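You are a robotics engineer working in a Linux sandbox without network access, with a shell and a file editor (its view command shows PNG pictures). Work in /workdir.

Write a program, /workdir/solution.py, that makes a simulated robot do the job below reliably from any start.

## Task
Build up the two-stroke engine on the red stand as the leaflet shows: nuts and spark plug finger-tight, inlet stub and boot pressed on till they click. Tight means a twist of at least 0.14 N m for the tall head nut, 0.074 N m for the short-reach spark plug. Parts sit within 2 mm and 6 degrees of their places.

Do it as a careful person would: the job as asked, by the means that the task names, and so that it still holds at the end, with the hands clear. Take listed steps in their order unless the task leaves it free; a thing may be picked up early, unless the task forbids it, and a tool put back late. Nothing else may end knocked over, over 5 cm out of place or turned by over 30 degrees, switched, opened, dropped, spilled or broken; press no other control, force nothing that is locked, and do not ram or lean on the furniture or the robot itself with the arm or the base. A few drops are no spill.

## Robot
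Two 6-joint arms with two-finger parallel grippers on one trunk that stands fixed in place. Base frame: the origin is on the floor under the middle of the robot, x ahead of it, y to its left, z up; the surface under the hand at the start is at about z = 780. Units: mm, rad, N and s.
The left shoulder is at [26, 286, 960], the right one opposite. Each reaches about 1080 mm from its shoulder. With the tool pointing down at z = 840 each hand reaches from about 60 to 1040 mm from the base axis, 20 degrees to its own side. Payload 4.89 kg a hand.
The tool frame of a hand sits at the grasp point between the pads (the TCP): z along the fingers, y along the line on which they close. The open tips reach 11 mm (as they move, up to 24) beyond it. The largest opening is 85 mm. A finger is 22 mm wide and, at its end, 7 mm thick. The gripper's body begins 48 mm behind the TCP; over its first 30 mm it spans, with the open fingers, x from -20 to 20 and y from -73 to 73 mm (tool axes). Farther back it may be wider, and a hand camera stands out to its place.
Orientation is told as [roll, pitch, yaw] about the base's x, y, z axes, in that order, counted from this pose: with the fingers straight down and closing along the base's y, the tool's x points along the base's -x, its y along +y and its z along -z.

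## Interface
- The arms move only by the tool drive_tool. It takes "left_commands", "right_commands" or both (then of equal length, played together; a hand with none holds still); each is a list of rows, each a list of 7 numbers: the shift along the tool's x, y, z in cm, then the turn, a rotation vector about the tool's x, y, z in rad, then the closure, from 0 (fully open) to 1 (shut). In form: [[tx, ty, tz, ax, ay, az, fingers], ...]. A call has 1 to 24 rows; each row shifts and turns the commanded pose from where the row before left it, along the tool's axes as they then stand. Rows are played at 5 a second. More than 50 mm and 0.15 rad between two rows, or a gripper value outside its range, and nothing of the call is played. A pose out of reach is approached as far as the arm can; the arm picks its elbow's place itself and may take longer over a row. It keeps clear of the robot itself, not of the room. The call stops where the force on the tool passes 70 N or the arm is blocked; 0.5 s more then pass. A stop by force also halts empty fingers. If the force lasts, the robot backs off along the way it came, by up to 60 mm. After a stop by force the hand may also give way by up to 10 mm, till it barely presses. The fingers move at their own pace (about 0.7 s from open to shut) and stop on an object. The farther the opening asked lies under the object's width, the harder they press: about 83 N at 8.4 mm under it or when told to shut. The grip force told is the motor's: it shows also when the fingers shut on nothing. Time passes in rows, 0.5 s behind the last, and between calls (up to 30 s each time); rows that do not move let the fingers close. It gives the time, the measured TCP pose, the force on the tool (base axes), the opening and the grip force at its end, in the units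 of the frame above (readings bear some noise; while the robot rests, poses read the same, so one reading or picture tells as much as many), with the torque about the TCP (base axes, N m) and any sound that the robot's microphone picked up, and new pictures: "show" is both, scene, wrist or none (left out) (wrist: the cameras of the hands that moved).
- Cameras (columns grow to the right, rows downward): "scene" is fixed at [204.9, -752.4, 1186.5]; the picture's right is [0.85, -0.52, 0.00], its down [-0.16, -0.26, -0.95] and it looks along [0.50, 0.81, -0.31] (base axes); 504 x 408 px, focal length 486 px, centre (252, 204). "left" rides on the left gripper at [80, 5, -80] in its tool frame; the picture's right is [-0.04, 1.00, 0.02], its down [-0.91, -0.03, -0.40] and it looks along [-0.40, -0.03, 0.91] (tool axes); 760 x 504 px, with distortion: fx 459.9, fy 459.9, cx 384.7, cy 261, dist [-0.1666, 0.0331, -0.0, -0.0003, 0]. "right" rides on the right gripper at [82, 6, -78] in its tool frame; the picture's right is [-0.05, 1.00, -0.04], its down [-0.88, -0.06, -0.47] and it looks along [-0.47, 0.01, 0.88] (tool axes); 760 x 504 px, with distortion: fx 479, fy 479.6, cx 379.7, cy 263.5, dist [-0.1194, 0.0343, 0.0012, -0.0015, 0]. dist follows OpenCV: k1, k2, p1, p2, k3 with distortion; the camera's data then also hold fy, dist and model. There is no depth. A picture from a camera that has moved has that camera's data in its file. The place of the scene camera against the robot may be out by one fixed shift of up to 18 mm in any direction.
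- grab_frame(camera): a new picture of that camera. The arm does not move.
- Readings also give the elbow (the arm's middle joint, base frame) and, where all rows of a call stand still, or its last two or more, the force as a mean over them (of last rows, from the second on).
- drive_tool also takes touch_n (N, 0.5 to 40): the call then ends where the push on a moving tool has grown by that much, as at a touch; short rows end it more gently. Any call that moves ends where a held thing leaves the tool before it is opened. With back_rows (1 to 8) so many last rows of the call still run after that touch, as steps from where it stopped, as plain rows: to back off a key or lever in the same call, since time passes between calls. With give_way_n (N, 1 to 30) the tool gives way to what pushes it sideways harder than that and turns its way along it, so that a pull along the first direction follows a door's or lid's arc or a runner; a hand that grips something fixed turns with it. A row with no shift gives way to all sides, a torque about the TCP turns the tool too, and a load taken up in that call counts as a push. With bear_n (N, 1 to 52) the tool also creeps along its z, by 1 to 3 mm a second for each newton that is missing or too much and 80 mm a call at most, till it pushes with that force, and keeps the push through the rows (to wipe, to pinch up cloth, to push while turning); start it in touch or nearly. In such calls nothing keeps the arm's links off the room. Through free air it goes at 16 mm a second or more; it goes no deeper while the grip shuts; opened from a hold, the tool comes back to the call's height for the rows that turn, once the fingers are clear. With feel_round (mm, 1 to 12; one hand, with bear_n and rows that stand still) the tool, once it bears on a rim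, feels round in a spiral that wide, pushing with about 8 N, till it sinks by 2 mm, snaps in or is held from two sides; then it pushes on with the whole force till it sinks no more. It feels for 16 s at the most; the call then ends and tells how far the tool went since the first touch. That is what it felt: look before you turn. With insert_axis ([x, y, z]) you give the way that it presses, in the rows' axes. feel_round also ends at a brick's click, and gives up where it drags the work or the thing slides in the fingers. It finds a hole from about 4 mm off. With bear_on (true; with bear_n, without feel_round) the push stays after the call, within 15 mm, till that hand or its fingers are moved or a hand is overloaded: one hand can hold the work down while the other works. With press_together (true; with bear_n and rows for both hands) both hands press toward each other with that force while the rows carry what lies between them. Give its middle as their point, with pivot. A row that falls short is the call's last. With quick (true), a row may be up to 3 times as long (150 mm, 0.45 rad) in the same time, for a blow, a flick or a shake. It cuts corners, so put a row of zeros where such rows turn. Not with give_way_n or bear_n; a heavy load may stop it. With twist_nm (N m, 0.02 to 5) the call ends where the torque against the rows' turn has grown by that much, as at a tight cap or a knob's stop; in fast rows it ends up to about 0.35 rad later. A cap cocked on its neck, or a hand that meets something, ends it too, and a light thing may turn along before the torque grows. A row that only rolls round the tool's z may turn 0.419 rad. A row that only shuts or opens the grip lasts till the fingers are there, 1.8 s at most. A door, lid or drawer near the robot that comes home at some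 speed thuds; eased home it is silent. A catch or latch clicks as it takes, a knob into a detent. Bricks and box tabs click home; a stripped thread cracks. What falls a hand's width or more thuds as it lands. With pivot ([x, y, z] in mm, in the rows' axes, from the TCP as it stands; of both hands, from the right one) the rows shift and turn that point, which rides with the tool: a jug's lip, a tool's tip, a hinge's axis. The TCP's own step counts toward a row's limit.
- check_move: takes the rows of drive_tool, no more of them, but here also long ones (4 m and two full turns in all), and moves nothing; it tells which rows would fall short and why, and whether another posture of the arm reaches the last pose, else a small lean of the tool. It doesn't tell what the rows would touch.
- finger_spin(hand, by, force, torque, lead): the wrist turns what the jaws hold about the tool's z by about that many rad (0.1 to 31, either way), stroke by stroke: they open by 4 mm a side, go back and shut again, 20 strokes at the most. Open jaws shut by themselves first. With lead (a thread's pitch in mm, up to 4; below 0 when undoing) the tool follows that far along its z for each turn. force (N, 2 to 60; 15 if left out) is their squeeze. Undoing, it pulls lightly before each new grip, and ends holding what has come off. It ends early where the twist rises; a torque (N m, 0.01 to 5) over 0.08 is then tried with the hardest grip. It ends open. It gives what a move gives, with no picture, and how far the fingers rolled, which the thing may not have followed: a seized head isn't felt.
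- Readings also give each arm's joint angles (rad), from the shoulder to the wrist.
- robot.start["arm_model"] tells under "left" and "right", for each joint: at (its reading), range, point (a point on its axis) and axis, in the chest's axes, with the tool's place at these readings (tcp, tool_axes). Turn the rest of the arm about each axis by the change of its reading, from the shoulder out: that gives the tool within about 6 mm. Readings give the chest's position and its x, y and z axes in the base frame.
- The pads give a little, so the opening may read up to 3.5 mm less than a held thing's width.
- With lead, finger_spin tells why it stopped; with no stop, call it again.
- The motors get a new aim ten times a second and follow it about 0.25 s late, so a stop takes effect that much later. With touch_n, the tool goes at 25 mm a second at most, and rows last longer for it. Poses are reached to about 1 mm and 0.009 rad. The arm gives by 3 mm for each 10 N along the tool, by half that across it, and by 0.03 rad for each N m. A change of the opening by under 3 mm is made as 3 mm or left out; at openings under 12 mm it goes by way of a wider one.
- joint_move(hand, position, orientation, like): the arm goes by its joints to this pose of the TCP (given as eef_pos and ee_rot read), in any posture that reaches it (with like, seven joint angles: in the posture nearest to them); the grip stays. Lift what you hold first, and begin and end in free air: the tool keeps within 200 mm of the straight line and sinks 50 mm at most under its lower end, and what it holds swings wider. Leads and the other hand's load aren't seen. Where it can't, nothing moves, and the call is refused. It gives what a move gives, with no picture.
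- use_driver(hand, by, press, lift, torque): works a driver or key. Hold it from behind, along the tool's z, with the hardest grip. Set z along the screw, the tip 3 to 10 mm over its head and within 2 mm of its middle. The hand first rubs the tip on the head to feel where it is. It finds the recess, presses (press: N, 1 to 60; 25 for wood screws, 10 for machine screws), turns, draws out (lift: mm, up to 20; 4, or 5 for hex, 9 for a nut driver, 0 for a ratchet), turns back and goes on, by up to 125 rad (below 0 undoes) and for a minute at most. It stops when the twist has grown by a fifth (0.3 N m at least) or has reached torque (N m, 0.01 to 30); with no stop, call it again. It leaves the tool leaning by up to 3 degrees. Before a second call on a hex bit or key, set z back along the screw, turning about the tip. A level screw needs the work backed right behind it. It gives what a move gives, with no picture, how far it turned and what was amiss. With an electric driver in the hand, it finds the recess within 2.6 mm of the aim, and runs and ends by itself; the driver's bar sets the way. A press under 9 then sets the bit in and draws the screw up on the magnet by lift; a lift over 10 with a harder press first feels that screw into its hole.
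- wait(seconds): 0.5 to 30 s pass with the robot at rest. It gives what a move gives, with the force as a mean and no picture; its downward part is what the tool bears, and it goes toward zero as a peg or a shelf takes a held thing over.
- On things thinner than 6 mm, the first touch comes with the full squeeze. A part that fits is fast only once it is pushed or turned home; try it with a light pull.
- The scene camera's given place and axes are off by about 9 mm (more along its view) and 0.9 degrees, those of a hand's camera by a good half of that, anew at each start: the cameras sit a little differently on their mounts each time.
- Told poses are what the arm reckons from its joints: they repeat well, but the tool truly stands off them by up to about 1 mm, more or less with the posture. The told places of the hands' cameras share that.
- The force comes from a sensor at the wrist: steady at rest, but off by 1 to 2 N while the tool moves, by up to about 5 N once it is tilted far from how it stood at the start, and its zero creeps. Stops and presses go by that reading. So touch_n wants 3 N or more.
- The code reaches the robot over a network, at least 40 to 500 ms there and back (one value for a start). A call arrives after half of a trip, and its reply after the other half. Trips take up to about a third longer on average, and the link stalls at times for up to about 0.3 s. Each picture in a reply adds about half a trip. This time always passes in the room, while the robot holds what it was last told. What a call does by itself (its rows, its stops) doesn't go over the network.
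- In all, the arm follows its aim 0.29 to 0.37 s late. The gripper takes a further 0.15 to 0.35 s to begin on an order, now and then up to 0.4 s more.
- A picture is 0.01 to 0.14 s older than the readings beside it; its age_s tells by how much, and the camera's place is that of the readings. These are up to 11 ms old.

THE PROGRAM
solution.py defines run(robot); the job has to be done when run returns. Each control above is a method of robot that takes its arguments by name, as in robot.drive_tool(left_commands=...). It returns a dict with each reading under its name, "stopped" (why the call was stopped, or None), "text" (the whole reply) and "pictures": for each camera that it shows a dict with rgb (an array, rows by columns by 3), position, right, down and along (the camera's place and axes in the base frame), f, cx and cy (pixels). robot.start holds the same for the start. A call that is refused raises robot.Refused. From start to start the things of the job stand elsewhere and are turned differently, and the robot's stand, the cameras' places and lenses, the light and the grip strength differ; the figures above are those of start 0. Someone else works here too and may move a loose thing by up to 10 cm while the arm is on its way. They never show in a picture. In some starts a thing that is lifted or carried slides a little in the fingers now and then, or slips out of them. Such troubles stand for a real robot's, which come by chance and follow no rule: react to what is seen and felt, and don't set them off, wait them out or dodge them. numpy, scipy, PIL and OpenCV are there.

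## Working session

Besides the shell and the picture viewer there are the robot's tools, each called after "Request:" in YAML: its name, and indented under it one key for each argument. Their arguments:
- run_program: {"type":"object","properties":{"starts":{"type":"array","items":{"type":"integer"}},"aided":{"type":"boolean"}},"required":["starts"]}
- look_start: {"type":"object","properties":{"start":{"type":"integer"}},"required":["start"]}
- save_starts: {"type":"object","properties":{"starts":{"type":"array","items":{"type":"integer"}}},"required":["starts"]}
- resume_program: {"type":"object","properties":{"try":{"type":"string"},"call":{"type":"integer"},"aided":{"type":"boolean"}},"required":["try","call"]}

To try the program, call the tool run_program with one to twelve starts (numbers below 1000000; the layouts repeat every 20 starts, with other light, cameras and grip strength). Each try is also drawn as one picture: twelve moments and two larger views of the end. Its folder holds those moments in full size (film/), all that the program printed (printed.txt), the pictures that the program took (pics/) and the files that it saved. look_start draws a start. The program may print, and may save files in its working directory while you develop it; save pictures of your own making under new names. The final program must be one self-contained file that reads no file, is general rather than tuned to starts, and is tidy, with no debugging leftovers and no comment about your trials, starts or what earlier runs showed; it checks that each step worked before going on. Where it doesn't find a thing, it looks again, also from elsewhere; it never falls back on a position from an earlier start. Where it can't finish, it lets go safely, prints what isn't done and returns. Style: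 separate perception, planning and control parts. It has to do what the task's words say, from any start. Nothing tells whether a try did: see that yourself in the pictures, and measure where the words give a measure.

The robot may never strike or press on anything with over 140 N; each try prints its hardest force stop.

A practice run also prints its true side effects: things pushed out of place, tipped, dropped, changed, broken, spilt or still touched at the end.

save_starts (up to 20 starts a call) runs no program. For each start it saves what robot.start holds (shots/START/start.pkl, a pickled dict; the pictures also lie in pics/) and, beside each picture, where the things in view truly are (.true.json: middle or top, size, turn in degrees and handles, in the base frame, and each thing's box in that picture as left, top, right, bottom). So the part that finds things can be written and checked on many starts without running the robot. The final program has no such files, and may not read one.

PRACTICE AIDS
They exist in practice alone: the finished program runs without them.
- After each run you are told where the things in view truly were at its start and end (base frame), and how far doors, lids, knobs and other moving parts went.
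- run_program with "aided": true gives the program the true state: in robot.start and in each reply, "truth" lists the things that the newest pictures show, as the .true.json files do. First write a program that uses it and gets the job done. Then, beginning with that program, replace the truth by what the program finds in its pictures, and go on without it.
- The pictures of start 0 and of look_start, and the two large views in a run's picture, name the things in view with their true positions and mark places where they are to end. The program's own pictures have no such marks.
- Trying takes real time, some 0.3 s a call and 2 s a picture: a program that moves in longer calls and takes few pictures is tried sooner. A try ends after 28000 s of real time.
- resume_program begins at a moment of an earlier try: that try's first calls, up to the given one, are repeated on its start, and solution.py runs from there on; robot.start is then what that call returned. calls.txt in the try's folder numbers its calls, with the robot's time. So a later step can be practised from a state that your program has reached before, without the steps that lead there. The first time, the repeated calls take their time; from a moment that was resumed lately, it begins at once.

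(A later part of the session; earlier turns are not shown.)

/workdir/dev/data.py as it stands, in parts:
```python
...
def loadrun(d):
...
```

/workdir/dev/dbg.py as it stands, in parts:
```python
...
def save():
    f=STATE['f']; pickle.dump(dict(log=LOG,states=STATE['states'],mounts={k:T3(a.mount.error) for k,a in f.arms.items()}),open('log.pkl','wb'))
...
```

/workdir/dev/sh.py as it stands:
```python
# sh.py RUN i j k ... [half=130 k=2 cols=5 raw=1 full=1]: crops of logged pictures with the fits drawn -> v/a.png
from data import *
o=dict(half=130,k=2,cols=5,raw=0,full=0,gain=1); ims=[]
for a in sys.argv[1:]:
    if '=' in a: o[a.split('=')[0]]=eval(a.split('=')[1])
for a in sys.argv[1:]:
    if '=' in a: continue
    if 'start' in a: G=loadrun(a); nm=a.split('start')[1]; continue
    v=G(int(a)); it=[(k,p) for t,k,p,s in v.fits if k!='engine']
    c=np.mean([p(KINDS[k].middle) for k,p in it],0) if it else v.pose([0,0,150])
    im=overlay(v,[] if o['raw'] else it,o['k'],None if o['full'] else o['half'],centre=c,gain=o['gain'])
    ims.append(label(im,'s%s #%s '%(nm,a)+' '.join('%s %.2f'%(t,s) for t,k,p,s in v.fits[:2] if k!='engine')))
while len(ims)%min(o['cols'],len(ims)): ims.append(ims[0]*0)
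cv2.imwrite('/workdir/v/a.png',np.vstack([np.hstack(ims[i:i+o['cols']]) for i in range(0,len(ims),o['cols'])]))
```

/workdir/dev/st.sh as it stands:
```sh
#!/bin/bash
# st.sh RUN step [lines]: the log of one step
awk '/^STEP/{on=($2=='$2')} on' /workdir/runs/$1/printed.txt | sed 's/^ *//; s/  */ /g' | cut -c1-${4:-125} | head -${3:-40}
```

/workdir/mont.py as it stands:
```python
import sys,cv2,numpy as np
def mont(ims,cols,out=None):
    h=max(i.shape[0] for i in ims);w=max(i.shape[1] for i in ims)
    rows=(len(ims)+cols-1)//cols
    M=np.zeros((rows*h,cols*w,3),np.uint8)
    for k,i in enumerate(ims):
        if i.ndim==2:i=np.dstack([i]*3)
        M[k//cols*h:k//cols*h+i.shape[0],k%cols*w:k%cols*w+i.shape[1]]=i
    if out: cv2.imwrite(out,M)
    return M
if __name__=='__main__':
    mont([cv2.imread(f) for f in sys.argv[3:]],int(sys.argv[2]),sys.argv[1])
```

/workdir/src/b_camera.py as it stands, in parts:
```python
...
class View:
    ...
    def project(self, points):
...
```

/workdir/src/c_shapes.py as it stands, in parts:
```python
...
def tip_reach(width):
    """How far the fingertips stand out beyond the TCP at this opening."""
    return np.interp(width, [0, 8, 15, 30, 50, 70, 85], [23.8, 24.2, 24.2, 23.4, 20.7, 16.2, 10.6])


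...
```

```bash
cd /workdir && cat src/e_search.py src/d_fit.py
```

```text
# =====================================================================================
# Perception: finding things
# =====================================================================================

def grid(centre, reach, step):
    """Level places in a rectangle round the centre."""
    xs, ys = (np.arange(-(r // step), r // step + 1) * step for r in np.broadcast_to(reach, 2))
    return centre + np.stack(np.meshgrid(xs, ys, [0.0]), -1).reshape(-1, 3)


def resting(kind, R, scale, perch=0.0):
    """The pose in which a thing, turned so, rests on level ground with its middle over the origin."""
    pose = Pose(-R @ kind.middle * scale, R, scale)
    return pose.shifted(UP * (perch * scale - pose(kind.shape.skin)[:, 2].min()))


def stances(kind, scale):
    """All the ways in which a thing may stand or lie."""
    poses = []
    for tilt in np.radians(kind.tilts):
        sector = 2 * np.pi if tilt else 2 * np.pi / kind.folds if kind.folds else 0.0
        count = max(1, round(sector * (kind.height / 2 if tilt else kind.radius) / (1.5 * kind.step)))
        for perch in kind.perches:
            poses += [resting(kind, turn_z(sector * k / count) @ turn_y(tilt), scale, perch) for k in range(count)]
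    return poses


def in_sight(places, view, covers):
    """At which of the places the view would show a small thing."""
    inside = view.sees(view.project(places))
    inside[inside] = ~covered(places[inside] + UP * 6, view, covers)
    return inside


def busiest(kind, places, views, share, covers=()):
    """That share of the places at which the pictures show the most edges."""
    total, seen = np.zeros(len(places)), np.full(len(places), 0.3)
    for view in views:
        pixels, inside = view.project(places + kind.middle), in_sight(places, view, covers)
        size = int(max(2 * kind.radius, kind.height) * view.focal[0] / norm(places.mean(0) - view.pose.p)) + 3
        total += np.sqrt(np.abs(sample(cv2.blur(norm(view.edges) ** 2, (size, size)), pixels))) * inside
        seen += inside
    return places[np.argsort(-total / seen)[:max(5000, int(share * len(places)))]]


def sweep(shape, poses, places, views, step, count, covers=()):
    """Tries every pose at every place, and returns the best few, no two of them close together."""
    scores = np.zeros((len(places), len(poses)))
    seen = np.full(len(places), 0.7)
    tiles = np.unique((places[:, :2] - places[:, :2].min(0)) // 130, axis=0, return_inverse=True)[1].ravel()
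    for view in views:
        grain = view.grain(round(max(1.0, 0.6 * step * view.focal[0] / norm(places.mean(0) - view.pose.p)), 1))
        inside = in_sight(places, view, covers)
        seen += inside
        for tile in np.unique(tiles[inside]):
            members = np.flatnonzero(inside & (tiles == tile))
            middle = places[members].mean(0)
            for k, pose in enumerate(poses):
                points, tangents = shape.outline_from(pose.inverse()(view.pose.p - middle), shape.detail)
                points, ahead = pose(points), pose(points + tangents)
                angles = 2 * heading((view.project(middle + ahead) - view.project(middle + points)).T)
                found = sample(grain, view.project(places[members, None] + points))
                scores[members, k] -= (found[..., 0] @ np.cos(angles) + found[..., 1] @ np.sin(angles)) / len(points)
    best, rating = scores.argmax(1), scores.max(1) / seen
    found = []
    while len(found) < count and rating.max() > 0:
        k = rating.argmax()
        found.append(poses[best[k]].shifted(places[k]))
        rating[norm(places - places[k]) < 2.5 * step] = 0
    return found


def rated(kind, pose, views, covers=()):
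    return Thing(kind, pose, support(kind.shape, pose, views, covers) * likeness(kind, pose, views, covers))


def best_of(things):
    return max(things, key=lambda thing: thing.score)


def rolled(kind, pose):
    """The pose, and for a hexagon also the one that has corners where the first has flats."""
    return [pose @ Pose(np.zeros(3), turn_z(np.radians(twist))) for twist in (0, *kind.twists * (not kind.folds))]


def rolled_like(kind, pose, other):
    """The pose; but for a thing that may be rolled any way about its axis, rolled as in the other pose."""
    return pose if kind.folds else replace(pose, R=turn_between(other.axis, pose.axis) @ other.R)


def refine(kind, guess, views, covers=(), rise=2.0, tilt=0.05, reaches=(8, 5, 3, 2, 2)):
    """The thing that the pictures show near the guessed pose."""
    doubt = leeway((4, 4, rise), (tilt, tilt, 0.2))
    return rated(kind, fit(kind.shape, guess, views, doubt, covers, reaches), views, covers)


def right_way_round(thing, views, covers=(), **how):
    """Chooses among the poses in which the thing would look nearly the same."""
    kind = thing.kind
    lying = bool(abs(thing.pose.axis[2]) < 0.7)
    for across, angles in ((True, (-20, 20) * lying), (True, (180,) * kind.two_ended), (False, kind.twists)):
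        pose = thing.pose
        hinge = pose.axis if not across else unit(np.cross(UP, pose.axis)) if lying else pose.R[:, 1]
        guesses = [nudged(pose, np.r_[0, 0, 0, hinge * angle, 0], kind.middle) for angle in np.radians(angles)]
        thing = best_of([thing] + [refine(kind, guess, views, covers, **how) for guess in guesses])
    return thing


def grounded(thing, ground_z, views, covers):
    """The thing at rest on level ground, unless the pictures clearly show it otherwise."""
    kind, pose = thing.kind, thing.pose
    tilt = min(np.radians(kind.tilts), key=lambda tilt: abs(tilt - pose.tilt))
    R = turn(unit(np.cross(UP, pose.axis)) * (tilt - pose.tilt)) @ pose.R
    rest = resting(kind, R, pose.scale).shifted(at_height(thing.middle, ground_z))
    level = refine(kind, rest, views, covers, rise=0.02, tilt=0.001)
    if kind.height > 20 or abs(rest(kind.middle)[2] - thing.middle[2]) > 3:
        level = refine(kind, Pose(thing.middle - R @ kind.middle * pose.scale, R, pose.scale), views, covers, tilt=0.0)
    return level if level.score > 0.88 * thing.score else thing


def polished(thing, views, covers):
    """The thing after a finer search round about, which sets a fit right that has latched onto the wrong edges."""
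    kind = thing.kind
    poses = [Pose(UP * z, turn_z(yaw)) @ thing.pose.shifted(-thing.middle)
             for z in (-6, -3, 0, 3, 6) for yaw in (-0.12, -0.06, 0, 0.06, 0.12)]
    guesses = sweep(kind.shape, poses, grid(thing.middle, 9, 1.5), views, 2, 3)
    return best_of([thing] + [refine(kind, guess, views, covers, reaches=(3, 2, 2, 2)) for guess in guesses])


def candidates(kind, places, views, scale, count, covers=()):
    """The likeliest things of a kind that rest at any of these places."""
    places, many = busiest(kind, places, views, 0.3, covers), 6 * count + round(500 / kind.radius)
    guesses = sweep(kind.shape, stances(kind, scale), places, views, kind.step, many, covers)
    things = sorted((refine(kind, guess, views, covers) for guess in guesses), key=lambda thing: -thing.score)
    things = [right_way_round(thing, views, covers) for thing in things[:count + 1 + round(16 / kind.radius + 0.5)]]
    return [right_way_round(polished(thing, views, covers), views, covers) for thing in things]


def overlap(one, other):
    """Whether the two things would have to share some space."""
    def within(a, b):
        core = a.pose(a.kind.middle + 0.7 * (a.kind.shape.skin - a.kind.middle))
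        return np.mean(b.kind.shape.distance(b.pose.inverse()(core)) < -1) > 0.35
    return within(one, other) or within(other, one) or (one.kind is other.kind and norm(one.middle - other.middle) < 8)


def shown(thing, views, covers):
    """The share of the thing's edges that other bodies leave in sight."""
    return len(edge_scores(thing.kind.shape, thing.pose, views, covers)) / len(edge_scores(thing.kind.shape, thing.pose, views))


def credited(thing, ground, views, covers, doubted):
    """The thing, scored lower where it would be mostly hidden, sunk, afloat, or where a close look has found nothing."""
    sunk, afloat = ground.rise(thing.skin, -8) > 3, ground.rise(thing.skin, 4) < -4 - max(thing.kind.perches)
    doubts = sunk + afloat + sum(overlap(thing, other) for other in doubted)
    return replace(thing, score=thing.score * min(1.0, 0.4 + shown(thing, views, covers)) * 0.7 ** doubts)


def pick_out(wanted, seen, known):
    """The surest of the things seen, up to so many of each kind, leaving out those known already."""
    found = []
    for thing in sorted(seen, key=lambda thing: -thing.sureness):
        room = sum(other.kind is thing.kind for other in found) < wanted[thing.kind]
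        if room and not any(overlap(thing, other) for other in [*found, *known]):
            found.append(thing)
    return found


def look_again(thing, view, covers):
    """The thing as one close picture shows it, if it has stayed within a finger's breadth of where it was."""
    kind, pose = thing.kind, thing.pose
    variants = rolled(kind, pose)
    rocking = 0.03 * (len(variants) > 1)
    doubt = leeway((3, 3, 0.0), (rocking, rocking, 0.2 * bool(kind.folds or rocking or pose.tilt > 0.3)))
    centred = [variant.shifted(-thing.middle) for variant in variants]
    guesses = variants + sweep(kind.shape, centred, grid(thing.middle, 12, 1), [view], 1, 4)
    poses = [fit(kind.shape, guess, [view], doubt, covers, (10, 7, 5, 3, 2, 2)) for guess in guesses]
    seen = best_of(rated(kind, pose, [view], covers) for pose in poses)
    if kind.two_ended and abs(pose.axis[2]) < 0.15:
        swapped = nudged(seen.pose, np.r_[0, 0, 0, UP * np.pi, 0], kind.middle)
        other = rated(kind, fit(kind.shape, swapped, [view], doubt, covers), [view], covers)
        return other if other.score > 1.1 * seen.score else seen
    return seen


def exhaust_side(barrel, views):
    """The barrel's pose among the four that differ only in where the exhaust is, and how clearly it wins."""
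    exhaust = BARREL.shape.near(np.array([0, -75, 37]), 33)
    poses = [barrel.pose @ Pose(np.zeros(3), turn_z(k * np.pi / 2)) for k in range(4)]
    evidence = np.array([np.sum(edge_scores(exhaust, pose, views) - 0.3) for pose in poses])
    second, first = np.sort(evidence)[-2:]
    return poses[evidence.argmax()], min(2 * first, first - second)


def in_fingers(kind, held, tool, upright, view, covers):
    """The thing in the fingers, in the tool's frame. `upright` are the room's axes in that frame as it was gripped.

    One picture tells little of its distance, so it counts as turned or slid only where that fits much better."""
    def best_fit(shift, spin, slides=((0, 0, 0),)):
        doubt = block_diag(shift, guess.R * (spin, spin, 0.04 if kind.folds else 0.3), 0)
        guesses = [pose.shifted(slide) for pose in rolled(kind, guess) for slide in slides]
        poses = [fit(kind.shape, pose, [view], doubt, covers, (10, 7, 5, 3, 2, 2)) for pose in guesses]
        return best_of(rated(kind, pose, [view], covers) for pose in poses)

    guess = tool @ held
    snug, sway = tool.R @ upright * (0.6, 0.6, 0.01), 1 / kind.radius
    options = [best_fit(snug, 0.001), best_fit(snug, sway)]
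    strayed = [0.25 * max(0.0, norm(thing.middle - guess(kind.middle)) - 1) for thing in options]
    for way in (tool.axis, -UP):
        options.append(best_fit(kind.radius / 30 * np.eye(3) + 3 * np.outer(way, way), sway, np.outer((0, -6, 6, 12), way)))
    handicaps = np.array([strayed[0], strayed[1] + 0.2, 0.45, 0.45]) * (0.3 if kind.folds else 1)
    best = options[np.argmax([thing.score for thing in options] / (1 + handicaps))]
    return replace(best, pose=rolled_like(kind, tool.inverse() @ best.pose, held))


# =====================================================================================
# Perception: laying shapes over pictures
# =====================================================================================

def covered(points, view, covers):
    """Which of the points are hidden behind the covers, each a shape with its pose."""
    hidden = np.zeros(len(points), bool)
    for body, place in covers:
        inside = place.inverse()
        hidden |= body.hides(inside(points), inside(view.pose.p))
    return hidden


def visible_edges(shape, pose, view, covers=()):
    """The shape's edge points in a view: places on the shape, pixels and normals in the picture."""
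    points, tangents = shape.outline_from(pose.inverse()(view.pose.p))
    pixels = view.project(pose(points))
    step = view.project(pose(points + 0.5 * tangents)) - pixels
    keep = view.sees(pixels) & (norm(step) > 0.05 * view.focal[0] / norm(pose.p - view.pose.p))
    keep &= ~covered(pose(points), view, covers)
    return points[keep], pixels[keep], unit(step[keep])[:, ::-1] * [1, -1]


def edge_offsets(view, pixels, normals, reach):
    """For each point, the distance along its normal to the most fitting edge, and how clear that is (0 to 1)."""
    steps = np.arange(-reach - 1, reach + 1.01, 0.5)
    line = pixels[:, None] + steps[None, :, None] * normals[:, None]
    along = (normals[:, ::-1] * [1, -1])[:, None]
    before, at, after = (sample(view.tones, line + k * along) for k in (-1, 0, 1))
    mean = (before + at + after) / 3
    across = np.sum((mean[:, 2:] - mean[:, :-2]) ** 2, 2)
    askew = np.sum((after - before) ** 2, 2)[:, 1:-1] / 4
    slope = np.sqrt(np.maximum(across - 3 * askew, 0))
    peak = (slope[:, 1:-1] >= slope[:, :-2]) & (slope[:, 1:-1] > slope[:, 2:])
    clarity = peak * slope[:, 1:-1] ** 2 / (slope[:, 1:-1] ** 2 + 0.04 ** 2)
    best = np.argmax(clarity * slope[:, 1:-1] ** 0.3 * np.exp(-0.5 * (steps[2:-2] / reach) ** 2), 1)
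    rows = np.arange(len(best))
    a, b, c = (np.sqrt(across[rows, best + k]) for k in range(3))
    return steps[best + 2] + 0.5 * np.clip((c - a) / (2 * (2 * b - a - c) + 1e-9), -1, 1), clarity[rows, best]


def edge_scores(shape, pose, views, covers=()):
    """For each visible point on the shape's edges, how well (0 to 1) the pictures bear it out."""
    scores = [np.zeros(8)]
    for view in views:
        _, pixels, normals = visible_edges(shape, pose, view, covers)
        if len(pixels):
            sharpness = max(0.9, 0.35 * view.focal[0] / norm(pose.p - view.pose.p))
            offsets, clarity = edge_offsets(view, pixels, normals, round(2 * sharpness))
            scores.append(clarity * np.exp(-0.5 * (offsets / sharpness) ** 2))
    return np.concatenate(scores)


def support(shape, pose, views, covers=()):
    return float(edge_scores(shape, pose, views, covers).mean())


def likeness(kind, pose, views, covers=()):
    """How well (0 to 1) the colour seen there suits the kind."""
    points = pose(kind.middle + 0.8 * (kind.shape.skin[::3] - kind.middle))
    pixels = [view.project(points) for view in views]
    colours = np.vstack([sample(view.rgb, at)[view.sees(at) & ~covered(points, view, covers)]
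                         for view, at in zip(views, pixels)])
    if not len(colours):
        return 0.0
    r, g, b = np.median(colours, 0)
    tint = np.array([r - g, (r + g) / 2 - b]) / ((r + g + b) / 3 + 10)
    tint = unit(tint) * min(norm(tint), max(norm(kind.tint), 0.75))
    return float(np.exp(-(norm(tint - kind.tint) / (0.42 + 0.3 * norm(kind.tint))) ** 4))


def nudged(pose, x, about):
    """The pose shifted by x[:3], and turned by x[3:6] and scaled by exp(x[6]) about a point of its own."""
    R, scale = turn(x[3:6]) @ pose.R, pose.scale * np.exp(x[6])
    return Pose(pose(about) + x[:3] - R @ about * scale, R, scale)


def leeway(shift, spin, size=0.0, axes=np.eye(3)):
    """How far a guessed pose may be off: along three axes, about them, and in its scale."""
    return block_diag(axes * shift, axes * spin, size)


def fit(shape, guess, views, doubt, covers=(), reaches=(6, 4, 3, 2, 2), about=None):
    """Moves the shape from a guessed pose onto the pictures' edges, within the leeway `doubt`."""
    about = shape.edges[:, 0].mean(0) if about is None else about
    x = np.zeros(7)
    for reach in reaches:
        pose = nudged(guess, doubt @ x, about)
        slopes, offsets, weights = [np.zeros((1, 7))], [[0.0]], [[0.0]]
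        for view in views:
            points, pixels, normals = visible_edges(shape, pose, view, covers)
            if len(points):
                offset, clarity = edge_offsets(view, pixels, normals, reach)
                world = pose(points)
                pull = np.einsum("knj,nj->nk", view.project(world + 0.1 * np.eye(3)[:, None]) - pixels, normals) / 0.1
                arm = world - pose(about)
                slopes.append(np.c_[pull, np.cross(arm, pull), np.sum(arm * pull, 1)])
                offsets.append(offset)
                weights.append(clarity)
        slopes, offsets, weights = np.vstack(slopes) @ doubt, np.concatenate(offsets), np.concatenate(weights)
        step = np.zeros(7)
        for softness in np.array([1.0, 0.6, 0.4, 0.3, 0.25]) * reach:
            weighted = slopes.T * (weights / (1 + ((offsets - slopes @ step) / softness) ** 2) ** 2)
            step = np.linalg.solve(weighted @ slopes + 4 * np.eye(7), weighted @ offsets - 4 * x)
        x += step
    return nudged(guess, doubt @ x, about)
```

```bash
cd /workdir && for d in runs/033_* runs/027_start1?? runs/026_start1??; do awk -v n=${d#runs/} '/^STEP/{s=$2; f=0; c++} /FORCED/{f=1} !f&&((/^  [a-zA-Z]/&&!/^  (engine|cal|search|exhaust|File)/)||/left the tool|thud/){sub(/^ +/,""); gsub(/  +/," "); o=o" |"s": "substr($0,1,70); f=1} END{print n,c,o}' $d/printed.txt; done | sed 's/_start/ /; s/the //g'
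```

```text
033 140 8  |0: 189 heard: thud |1: 320 d[ 0.1 -1.8 25.5] F[ 0.2 -0.3 0.5] Tz-0.01 w18.8/0 held thing  |3: 418 heard: thud |6: head gasket is gone from its place |7: head has moved
033 141 17  |1: 267 d[-0.6 0.7 3.1] F[ 0.2 -0.7 -0.2] Tz-0.01 w18.6/0 held thing l |6: 550 heard: thud |7: head has moved |8: 1119 d[1.5 1.6 0.2] F[-1.3 -0.5 -0.2] Tz0.01 w6.8/0 held thing lef |11: 1226 heard: thud |12: 1446 heard: thud |15: fingers cannot get at nut |16: 2024 heard: thud, thud, thud
033 142 18  |1: 216 d[0. 0. 0.2] F[0.4 0.3 0.5] Tz0.00 w29.6/26 held thing left th |6: 564 heard: thud |8: 697 heard: thud |12: 933 heard: thud |17: 1426 d[0. 0. 0.3] F[-0.5 0. 1.1] Tz-0.01 w14.7/16 held thing left 
033 143 8  |3: 310 heard: thud |6: 767 heard: thud
033 144 18  |1: 245 heard: thud |2: 528 heard: thud |4: GIVEN UP base gasket is not found |8: 1070 heard: thud |9: 1151 heard: thud |10: fingers don't get down to washer |11: fingers don't get down to washer |12: nut has moved |13: nut has moved |14: 1746 heard: thud |15: nut has moved |17: boot has moved
033 145 6  |1: 212 heard: thud |5: 703 heard: thud, thud
033 146 8  |2: 268 heard: thud |6: GIVEN UP head gasket does not get onto its seat |7: head is gone from its place
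033 148 17  |1: 219 heard: thud |2: 312 d[ 0. 0.2 118.1] F[0.6 0.5 0. ] Tz0.00 w2.1/0 held thing left  |3: dowel has moved |6: 674 d[ 0.6 1. 145.3] F[-0.1 -1.3 -0.6] Tz0.01 w78.5/0 held thing l |9: 838 heard: thud |10: 914 heard: thud |11: fingers cannot get at washer |12: nut has moved |13: 1387 heard: thud |14: nut has moved |16: spark plug is gone from its place
033 150 8  |0: reed block is gone from its place |3: 427 heard: thud, thud |6: head gasket has moved |7: head has moved
033 151 6  |1: inlet stub did not click |2: 474 heard: thud, thud |4: base gasket slipped out
033 155 18  |2: 312 heard: thud |10: 1254 heard: thud |11: fingers get no light hold |12: nut has moved |14: nut has moved |15: nut has moved |16: spark plug has moved
033 158 6  |1: 238 heard: thud |3: 664 heard: thud |5: barrel is gone from its place
027 120 5  |1: 242 heard: thud |2: 395 d[ 1.2 0.3 100. ] F[-0.2 1.3 0.8] Tz-0.06 w7.1/0 held thing le
027 122 5  |0: 183 heard: thud, thud |1: 531 d[-0.4 0. -0.2] F[-0.5 0. 0. ] Tz0.01 w29.1/6 held thing left  |2: 732 heard: thud
027 123 4  |0: 174 heard: thud |3: 410 heard: thud
027 124 5  |2: 329 heard: thud |3: fingers don't get down to dowel
027 125 5  |1: 226 d[-0.1 0.1 0.4] F[0.1 0.3 0. ] Tz0.01 w25.5/6 held thing left  |3: 329 heard: thud, thud
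027 126 5  |1: 214 heard: thud |2: 373 heard: thud
027 131 5 
027 135 5 
026 101 18  |1: 260 d[-2.7 2.5 24.8] F[0. 0.2 0.1] Tz-0.03 w18.7/0 held thing left |13: nut has moved |15: nut has moved
026 107 18  |12: nut is gone from its place |15: stopped in row 3 (right hand): arm was blocked (forearm on somethi |16: spark plug has moved |17: 1785 d[ 95.6 231.7 216.9] F[-2.5 -1.7 -1.8] Tz0.03 w14.0/0 held th
026 111 1 
026 113 18  |15: nut has moved
026 114 18  |12: nut is gone from its place |14: hand does not get to its place |15: hand does not get to its place |16: spark plug has moved |17: boot has moved
026 115 4 
026 116 18  |2: fingers don't get down to dowel |3: dowel is gone from its place |12: nut has moved |14: nut has moved
026 117 18  |1: 232 d[ 0.1 0.2 33.1] F[ 0.5 0. -0.6] Tz0.00 w18.0/0 held thing lef |12: nut has moved |13: nut is gone from its place |15: 1190 d[ 0.7 0.3 24.9] F[ 1.7 1.5 -2. ] Tz-0.02 w5.2/0 held thing l
026 118 4 
026 119 18  |1: fingers missed inlet stub
```

```bash
cd /workdir && dev/st.sh 033_start144 10 14 130; dev/st.sh 033_start155 11 42 110 | grep -v 'follow\|seat #'; dev/st.sh 033_start148 11 12 130;  dev/st.sh 033_start141 11 16 100 | tail -9; dev/st.sh 033_start142 11 12 130; cat src/f_room.py
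```

```text
STEP 10 washer t 1229 call 566 real 2339
plan DETOUR washer [ 651. -200. 789.] 6.5/3.0 a-1.00 h3.6 p3.3 s-8 open 8.0 fall 0.0
again #171 0.59 [-0.38 -0.26 0. ] 0 deg
1244 to4 d[ 0. 0.3 -0.2] F[-0.3 3. 3.5] Tz0.26 w24.1/0 STOP 
1245 to4 d[ 0.4 -0.2 0.3] F[-1.4 2.7 5.3] Tz0.20 w24.1/0 STOP 
1247 to4 d[0.3 0. 0.5] F[-0.6 2.5 3.6] Tz0.19 w24.1/0 STOP 
the fingers don't get down to the washer
follow 0.52 [-0.1 -0.31 -0. ] 0.23
seat #173 0.29 [-0.04 -0.32 4.44] y-0.6 t0.0
plan DETOUR washer [ 651. -200. 789.] 8.0/4.5 a-1.00 h3.6 p3.3 s-8 open 8.0 fall 0.0
again #174 0.58 [ 1.19 -0.22 0. ] 0 deg
1277 to4 d[-0.1 -0.4 -0.8] F[-0.4 2.9 3.2] Tz0.26 w24.1/0 STOP 
1278 to4 d[0.7 0.2 0.2] F[-0.1 3.6 5. ] Tz0.33 w24.1/0 STOP 
1280 to4 d[ 0.1 -0.2 0.4] F[-0.9 3.2 4.9] Tz0.29 w24.1/0 STOP 
STEP 11 washer t 1320 call 624 real 2062
plan DETOUR washer [595. -55. 787.] 7.4/4.2 a-1.00 h3.6 p3.3 s-8 open 8.0 fall 0.7
again #169 0.71 [-0.04 0.34 0. ] 0 deg
1340 to4 d[ -0.6 -1.2 -13.2] F[-0.6 1.7 -1.2] Tz-0.17 w22.8/0 STOP 
1342 to4 d[-0.3 1.2 -0.2] F[-0.5 1. 1.3] Tz-0.12 w22.8/0 
1343 to4 d[ 0.2 -0.3 -0.1] F[-0.4 1.5 -1.2] Tz-0.12 w22.8/0 STOP 
1345 be6 d[-0.1 0. -0.1] F[-0.7 1.8 6.2] Tz-0.12 w22.8/1 
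the fingers get no light hold
plan DETOUR washer [595. -55. 787.] 8.9/5.7 a-1.00 h3.6 p3.3 s-8 open 8.0 fall 0.7
again #172 0.64 [2.52 6.7 0. ] 0 deg
the washer has moved
the fingers cannot get at the washer
search wa55
plan DETOUR washer [ 710. -255. 808.] 8.1/4.9 a-1.00 h3.6 p3.3 s-8 open 8.0 fall 0.7
again #179 0.55 [ 0.47 -0.12 0. ] 0 deg
1485 to4 d[-0.3 -0.6 -2.7] F[0.5 0.7 2.8] Tz-0.01 w23.1/0 
1487 to4 d[0. 0.1 0. ] F[0.8 0.7 1.1] Tz-0.03 w23.1/0 STOP 
1488 to4 d[ 0.1 0. -0.2] F[-1.2 1.2 2.4] Tz0.02 w23.1/0 
1490 be6 d[ 0.2 0.5 -0.8] F[0.4 0.8 5.7] Tz-0.01 w24.1/17 
light w 14.8 asked 18.1 reads 24.1 f 33.3
levels 71.9:17.9
the fingers missed the washer
search wa56
plan DETOUR washer [ 710. -254. 808.] 9.5/6.3 a-1.00 h3.6 p3.3 s-8 open 8.0 fall 0.7
again #186 0.54 [-0.04 -0. 0. ] 0 deg
1586 to4 d[-0.2 -0.6 -3. ] F[0.2 0. 0.7] Tz0.07 w23.1/0 STOP 
1587 to4 d[ 0.3 0.6 -0.2] F[-0.9 -1.1 2.6] Tz0.07 w23.1/0 
1588 to4 d[ 0.1 -0.3 -0.2] F[ 0.6 -0.4 0.7] Tz0.03 w23.7/2 STOP 
1590 be6 d[-0.1 0. -0.2] F[ 0.2 -0.5 4.9] Tz0.04 w23.7/2 
the fingers get no light hold
plan DETOUR washer [ 710. -254. 808.] 11.0/7.8 a-1.00 h3.6 p3.3 s-8 open 8.0 fall 0.7
again #189 0.52 [2.42 5.52 0. ] 0 deg
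the washer has moved
plan DETOUR washer [ 713. -249. 808.] 11.0/7.8 a-1.00 h3.6 p3.3 s-8 open 8.0 fall 0.7
STEP 11 washer t 1183 call 620 real 2164
search wa67
the fingers cannot get at the washer
follow 0.48 [ 0.28 0.23 -0. ] 0.16
seat #168 0.33 [0.06 0.04 1.57] y0.5 t0.0
search wa46
search wa40
search wa40
search wa42
GIVEN UP the washer is not found
TRUE [('head', [579.0, -26.0, 963.0], [962.0, 964.0]), ('head', [637.0, -15.0, 963.0], [962.0, 964.0]), ('head', [567.0, 33.0, 963
washer: on
FORCED DROP washer [ 439. 59. 1005.] engine [ 71. -53. 235.]
the held thing left the tool
follow 0.54 [ 0.21 -0.1 -0. ] -0.27
seat #121 0.36 [ 0. 0. -0.] y0.0 t0.0
search wa41
search wa49
search wa34
search wa50
the fingers cannot get at the washer
STEP 11 washer t 827 call 453 real 1551
plan DETOUR washer [409. -96. 800.] 8.1/3.9 a-1.00 h3.6 p3.3 s-8 open 8.0 fall 0.0
again #105 0.65 [ 0.05 -0.66 0. ] 0 deg
844 to4 d[ 1. -0.9 -3.9] F[-1.2 -0.6 -3.5] Tz-0.10 w23.7/0 
846 be6 d[-0.2 -0.1 -0.4] F[-0.7 -0.2 5.6] Tz-0.13 w23.7/0 
light w 16.0 asked 15.0 reads 15.7 f 4.0
levels 78.2:28.8 78.2:26.3
hand #106 0.69 [-0.26 0.09 -0.42] [ 0. -0. 0.] w15.7/4
884 to4 d[ -1.6 0.2 -25.8] F[ 1.9 -0.1 0.3] Tz0.00 w15.7/5 STOP 
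plan seat [ 395. -225. 806.] 1.2/0.3 a0.00 h0 p2 s0 open 8.0 fall 7.7
again #107 0.65 [-0.12 0.68 0. ] 0 deg
892 to4 d[-0.1 -0.1 -8. ] F[ 0.4 -0.2 -0.7] Tz0.00 w23.2/0 
# =====================================================================================
# Planning: room for the hand
# =====================================================================================

class Relief:
    """The heights of all that stands on the bench, on a square grid round a centre."""

    def __init__(self, table_z, bodies, centre, cell, known=None, cells=1200):
        self.cell, self.origin = cell, centre[:2] - cell * cells / 2
        heights = np.full((cells, cells), table_z, np.float32)
        for corners in sorted((pose(c) for shape, pose in bodies for c in shape.corners), key=lambda c: c[:, 2].max()):
            self._fill(heights, corners, corners[:, 2].max())
        if known is not None:
            # Away from the ground that has been looked over, tall things may stand.
            away = cv2.distanceTransform(self._fill(np.ones((cells, cells), np.uint8), known, 0), cv2.DIST_L2, 3)
            heights = np.maximum(heights, np.float32(table_z) + np.clip(2 * (away * cell - 90), 0, 300))
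        self._grown = {0: heights}

    def _fill(self, image, points, value):
        outline = np.round((points[:, :2] - self.origin) / self.cell * 16).astype(np.int32)
        return cv2.fillConvexPoly(image, cv2.convexHull(outline), float(value), shift=4)

    def heights(self, points, margin=0):
        """The height under each point, with every outline grown (or shrunk) by the margin."""
        if margin not in self._grown:
            size = 2 * round(abs(margin) / self.cell) + 1
            form = cv2.MORPH_ELLIPSE if size < 60 else cv2.MORPH_RECT
            reshape = cv2.dilate if margin > 0 else cv2.erode
            self._grown[margin] = reshape(self._grown[0], cv2.getStructuringElement(form, (size, size)))
        heights = self._grown[margin]
        columns, rows = np.clip(np.round((points[:, :2] - self.origin) / self.cell), 0, len(heights) - 1).astype(int).T
        return heights[rows, columns]

    def rise(self, points, margin=0):
        """How far the points would have to be raised to be clear."""
        return float(np.max(self.heights(points, margin) - points[:, 2]))


def box_points(low, high, spacing):
    points = np.array(list(product(*(np.linspace(a, b, int((b - a) / spacing) + 2) for a, b in zip(low, high)))))
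    return points[(np.isclose(points, low) | np.isclose(points, high)).any(1)]


@lru_cache(maxsize=None)
def hand_points(width):
    """Points on the gripper and its camera, in the tool's frame."""
    finger = np.vstack([box_points((-half, near, back), (half, far, tip), spacing)
                        for (half, near, far, back, tip), spacing in zip(finger_boxes(width), (2, 2.5, 4, 4))])
    bevel = np.abs(finger[:, 0]) + finger[:, 2] > tip_reach(width) + 9.4
    body = [np.c_[disc(78, sides=60), np.full(60, z)] for z in range(-80, -200, -8)]
    return np.vstack([finger[~bevel], finger[~bevel] * [1, -1, 1], *body, box_points((40, -22, -120), (66, 22, -92), 4),
                      box_points((64, -24, -115), (108, 28, -66), 4)])


def arm_points(linkage, pose, width):
    return np.vstack([pose(hand_points(round(width))), linkage.knuckles(pose)])


def route(linkage, relief, start, goal, width, carried):
    """Poses that lead up, across and down to the goal, well over all that stands in between."""
    level = 18 + max(pose.p[2] + relief.rise(np.vstack([arm_points(linkage, pose, width), pose(carried)]), 16)
                     for pose in [start, *linkage.between(start, goal, 15.0)])
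    return [pose.shifted(UP * max(0.0, level - pose.p[2])) for pose in (start, goal)] + [goal]


def viewpoints(linkage, relief, camera, target, distance, angles):
    """Free tool poses that turn the camera on the target, one for each pair of a yaw and a lean that can be had."""
    outward = heading(target - linkage.base)
    for yaw, lean in angles:
        R = tool_axes(outward + yaw, lean)
        for factor in (1.0, 1.12, 1.25, 1.4):
            pose = Pose(target - R @ camera(unit([0, -0.12, 1]) * distance * factor), R)
            if linkage.reaches(pose) and relief.rise(arm_points(linkage, pose, OPEN), 16) < -10:
                yield pose
                break
```

```bash
cd /workdir && dev/st.sh 033_start151 4 24 110 | grep -v 'follow\|seat #'; dev/st.sh 033_start150 7 14 110| grep -v 'follow\|seat #'; dev/st.sh 033_start144 15 24 110| grep -v 'follow\|seat #';  dev/st.sh 033_start144 17 14 110| grep -v 'follow\|seat #'; dev/st.sh 033_start148 16 40 110| grep -v 'follow\|seat #' | tail -22
```

```text
STEP 4 base gasket t 640 call 306 real 1109
plan seat [497. 129. 810.] 1.2/0.0 a0.00 h0 p3.2 s0 open 8.0 fall 3.1
again #88 0.70 [-0.13 -0.23 0. ] 0 deg
652 to4 d[ 0.5 -0.4 -7.6] F[-0.9 0. 0.5] Tz0.00 w81.3/0 
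light w 72.8 asked 72.1 reads 72.8 f 6.8
levels 72.4:4.4 72.7:1.1 72.1:5.5 72.3:1.0 72.1:6.0 72.4:0.6 72.2:6.5 72.4:0.9 72.0:6.3 72.1:6.7 72.1:6.8
the base gasket slipped out
search ba85
plan seat [497. 129. 810.] 2.7/1.5 a0.00 h0 p3.2 s0 open 8.0 fall 3.1
again #95 0.78 [ 0.43 -0.28 0. ] 0 deg
742 to4 d[-0.1 0. -7.4] F[-0.9 0.1 0.7] Tz0.00 w80.8/0 
light w 72.8 asked 72.2 reads 72.8 f 6.4
levels 72.2:6.2 72.1:5.8 71.9:6.9 72.0:6.3 72.0:6.6 72.1:6.8 72.1:7.3 72.4:0.6 72.2:6.4
the base gasket slipped out
search ba76
plan seat [496. 129. 811.] 4.2/3.0 a0.00 h0 p3.2 s0 open 8.0 fall 3.1
again #102 0.63 [ 0.27 -0.14 0. ] 0 deg
836 to4 d[-0.3 -0.1 -7.1] F[ 0.3 -0.4 -0.3] Tz0.01 w80.8/0 
light w 72.8 asked 72.1 reads 72.4 f 3.9
levels 72.0:5.9 72.1:6.7 71.9:6.7 72.0:7.1 72.2:0.7 72.0:6.3 72.1:3.9
STEP 7 head t 1007 call 492 real 2045
plan seat [714. 397. 809.] 0.1/0.0 a0.00 h17 p4 s0 open 8.0 fall 0.0
again #127 0.46 [-1.2 7.96 0. ] 0 deg
the head has moved
plan seat [713. 405. 809.] 0.1/0.0 a0.00 h17 p4 s0 open 8.0 fall 0.0
again #128 0.47 [-0.35 -0.27 0. ] 0 deg
1021 to4 d[ -0.3 0. -14.1] F[-0.2 0.1 1. ] Tz0.03 w32.8/0 
hand #129 0.49 [-0.37 0.49 0.66] [-0.1 0.5 -0. ] w24.4/51
hand #130 0.45 [-0.14 0.15 -0. ] [0. 0. 0.2] w24.4/51
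1040 to4.5 d[ 0.4 -0.1 -8.1] F[-0.3 -0.2 -5.1] Tz0.01 w24.4/52 
1041 to4.5 d[ -0.1 0.3 -10.8] F[-1.4 0. -3.7] Tz0.01 w24.4/50 STOP 
1043 be8 d[ 0.2 -0.2 -0.1] F[-0.7 0. 3.2] Tz0.03 w24.4/51 
1048 be8,fe3.5 d[-1.2 0.3 0. ] F[ 1.5 -0.5 -3.4] Tz0.02 w24.4/50 it sank and bears again, or is held from two 
STEP 15 nut t 1822 call 870 real 3339
plan DETOUR nut [ 736. -419. 796.] 4.8/2.1 a1.57 h10 p1 s0 E open 8.0 fall 0.0
again #235 0.47 [10.56 -2.65 -0. ] 30 deg
the nut has moved
plan DETOUR nut [ 746. -422. 796.] 6.1/3.5 a1.57 h10 p1.5 s-13 open 8.0 fall 0.0
again #236 0.71 [ 4.78 4.91 -0.02] 1 deg
the nut has moved
plan DETOUR nut [ 751. -417. 796.] 6.1/3.5 a1.57 h10 p1.5 s-13 open 8.0 fall 0.0
again #237 0.73 [-0.14 -0.02 -0.01] 0 deg
1847 to4 d[ 0. 0. -5.1] F[1.1 1. 1.3] Tz-0.01 w23.0/0 STOP 
1848 to4 d[0.1 0.1 0. ] F[1.2 0.5 1.3] Tz-0.01 w23.0/0 STOP 
1849 to4 d[0. 0.1 0. ] F[0.8 1.2 1.3] Tz-0.01 w23.0/0 STOP 
the fingers don't get down to the nut
plan DETOUR nut [ 751. -417. 796.] 6.4/3.6 a-1.57 h10 p1.5 s13 open 8.0 fall 0.0
again #240 0.66 [-0.19 -0.06 0.01] 1 deg
1880 to4 d[ 0. 0.4 -4.6] F[0.6 0.8 1.8] Tz0.00 w22.7/0 STOP 
1881 to4 d[ 0. -0.1 0. ] F[0.9 0.7 0.7] Tz-0.01 w22.7/0 STOP 
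1882 to4 d[0. 0.1 0. ] F[1.6 0.4 0.7] Tz-0.02 w22.7/0 STOP 
the fingers don't get down to the nut
plan DETOUR nut [ 751. -417. 796.] 7.6/5.0 a1.57 h10 p1.5 s-13 open 8.0 fall 0.0
STEP 17 boot t 2161 call 1033 real 4354
plan DETOUR boot [ 555. -310. 800.] 4.1/2.0 a1.57 h10 p3 s0 open 8.0 fall 0.0
again #260 0.66 [14.63 -4.75 0. ] 0 deg
the boot has moved
plan seat [ 570. -315. 800.] 1.3/1.3 a1.07 h37 p1.5 s0 open 8.0 fall 0.0
again #261 0.82 [-0.3 0.28 0. ] 0 deg
2177 to4 d[ 0.4 0.1 -10.9] F[0.1 2.2 1.3] Tz0.09 w29.2/0 STOP 
2179 to4 d[-0.4 -0.4 -1.5] F[0.3 1.3 1.4] Tz0.05 w29.2/0 STOP 
2180 to4 d[ 0.9 0.5 -1. ] F[0.6 1.4 2.6] Tz0.10 w29.2/0 STOP 
the fingers don't get down to the boot
plan seat [ 570. -315. 800.] 2.1/1.8 a-1.07 h37 p1.5 s0 open 8.0 fall 0.0
again #264 0.66 [0.81 3.22 0. ] 0 deg
1654 heard: thud
FORCED DROP spark plug [ 565. -203. 1059.] engine [188. -73. 269.]
the held thing left the tool
search sp51
plan seat [ 588. -167. 793.] 0.0/0.0 a1.07 h42 p4 s0 open 8.0 fall 0.0
again #249 0.47 [0.3 0.26 0.06] 1 deg
1695 to4 d[ 0.1 -0.2 -2.7] F[-1.4 0.1 -0.4] Tz0.04 w20.7/0 STOP 
1696 to4 d[-0.1 -0.2 -0.3] F[-1.2 -0.5 0.2] Tz-0.01 w20.7/0 STOP 
1697 to4 d[ 0.5 0.2 -0.1] F[-1.4 -0.6 0.5] Tz0.04 w20.7/0 STOP 
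the fingers don't get down to the spark plug
plan seat [ 588. -167. 793.] 0.5/0.5 a1.07 h42 p1.5 s0 open 8.0 fall 0.0
again #252 0.49 [0.13 0.21 0.05] 1 deg
1716 to4 d[ 0.2 -0.3 -3.5] F[-1.7 -0.2 -0.5] Tz0.06 w21.7/0 STOP 
1717 to4 d[-0.2 0.1 -0.2] F[-1.4 -0.9 -0.1] Tz0.01 w21.7/0 STOP 
1719 to4 d[ 0.3 -0.3 -3.3] F[-0.7 -2.4 1.5] Tz-0.07 w21.7/0 STOP 
the fingers don't get down to the spark plug
plan seat [ 588. -167. 793.] 0.8/0.8 a0.85 h42 p4 s0 open 8.0 fall 0.0
again #255 0.51 [ 0.1 -0.14 0.03] 1 deg
1740 to4 d[-0.4 -1.1 -2.6] F[-1.1 -2.9 1.9] Tz-0.01 w20.7/0 STOP 
1742 to4 d[-0.2 0.1 -0.8] F[-2.3 -2.7 1.5] Tz0.05 w20.7/0 STOP 
1743 to4 d[ 0. -0.1 0.5] F[-1.8 -2.4 1.8] Tz0.06 w20.7/0 STOP 
the fingers don't get down to the spark plug
```

```bash
cd /workdir/dev && python3 sh.py 033_start148 249 255 033_start144 237 261 171 033_start155 169 full=1 k=0.7 cols=3
```

```text
(no output)
```

View /workdir/v/a.png

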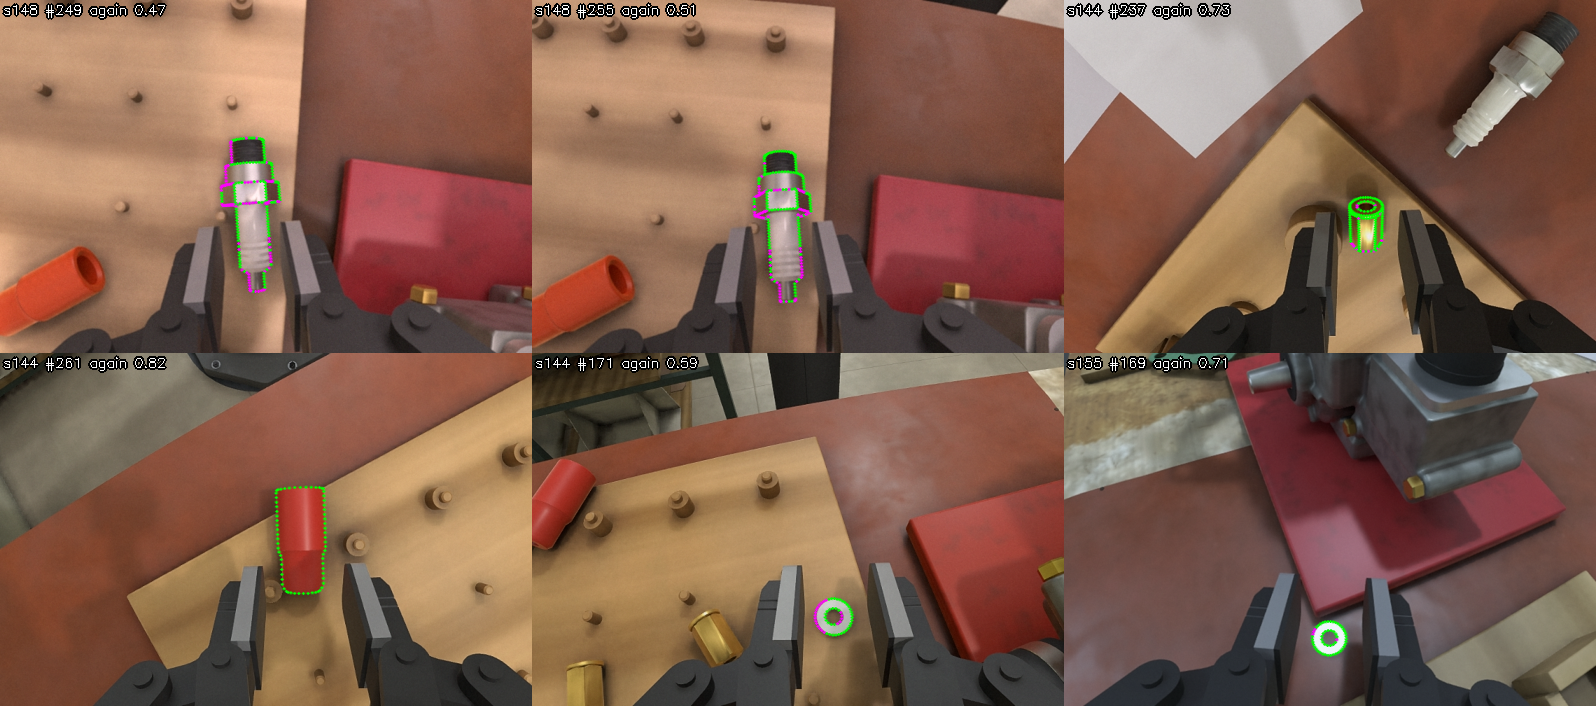

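```bash
cd /workdir && ls runs/033_start148/film runs/032_start9/film | head -40; python3 -c "
from PIL import Image
import glob
fs=sorted(glob.glob('runs/032_start9/film/*.png')); print(Image.open(fs[0]).size)
ims=[Image.open(f) for f in fs[8:11]]; w,h=ims[0].size
o=Image.new('RGB',(3*w,h)); [o.paste(i,(k*w,0)) for k,i in enumerate(ims)]; o.save('v/a.png')"
```

```text
runs/032_start9/film:
00_0s.png
01_13s.png
02_27s.png
03_38s.png
04_52s.png
05_97s.png
06_109s.png
07_123s.png
08_137s.png
09_146s.png
10_165s.png
11_175s.png

runs/033_start148/film:
00_0s.png
01_42s.png
02_111s.png
03_221s.png
04_316s.png
05_442s.png
06_623s.png
07_862s.png
08_1121s.png
09_1382s.png
10_1620s.png
11_1806s.png
(640, 400)
```

View /workdir/v/a.png

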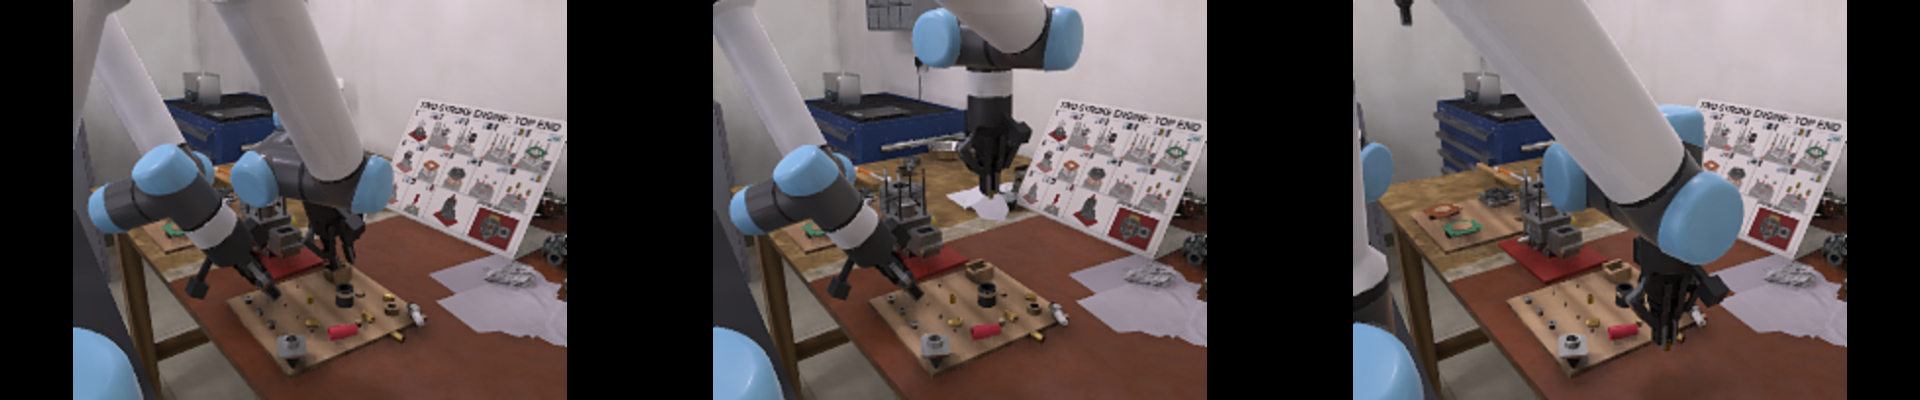

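```bash
cd /workdir/dev && python3 - <<'E'
from data import *
ims=[]
for r,i in (('033_start144',237),('033_start148',249)):
    v=loadrun(r)(i); w=v.width; im=cv2.convertScaleAbs(v.rgb[:,:,::-1].copy(),alpha=1.6); q=.8*(1-w/85)
    A=np.array([w/2+25.7,tip_reach(w)-51]); B=np.array([30.6+31.5*np.cos(q)+3.76*np.sin(q),-83.9+31.5*np.sin(q)-3.76*np.cos(q)])
    for s in (1,-1):
        for t in np.linspace(0,1,21):
            y,z=A+t*(B-A)
            for dy,c in ((0,(0,255,0)),(7,(0,0,255))): cv2.circle(im,tuple(v.project(v.tool([13.5,s*(y+dy*.8),z+dy*.6])).round().astype(int)),2,c,-1)
    ims.append(im[250:]); print(w,v.focal)
cv2.imwrite('/workdir/v/a.png',np.hstack(ims))
E
```

```text
23.0 [474.9 474.8]
20.7 [472.8 473.2]
```

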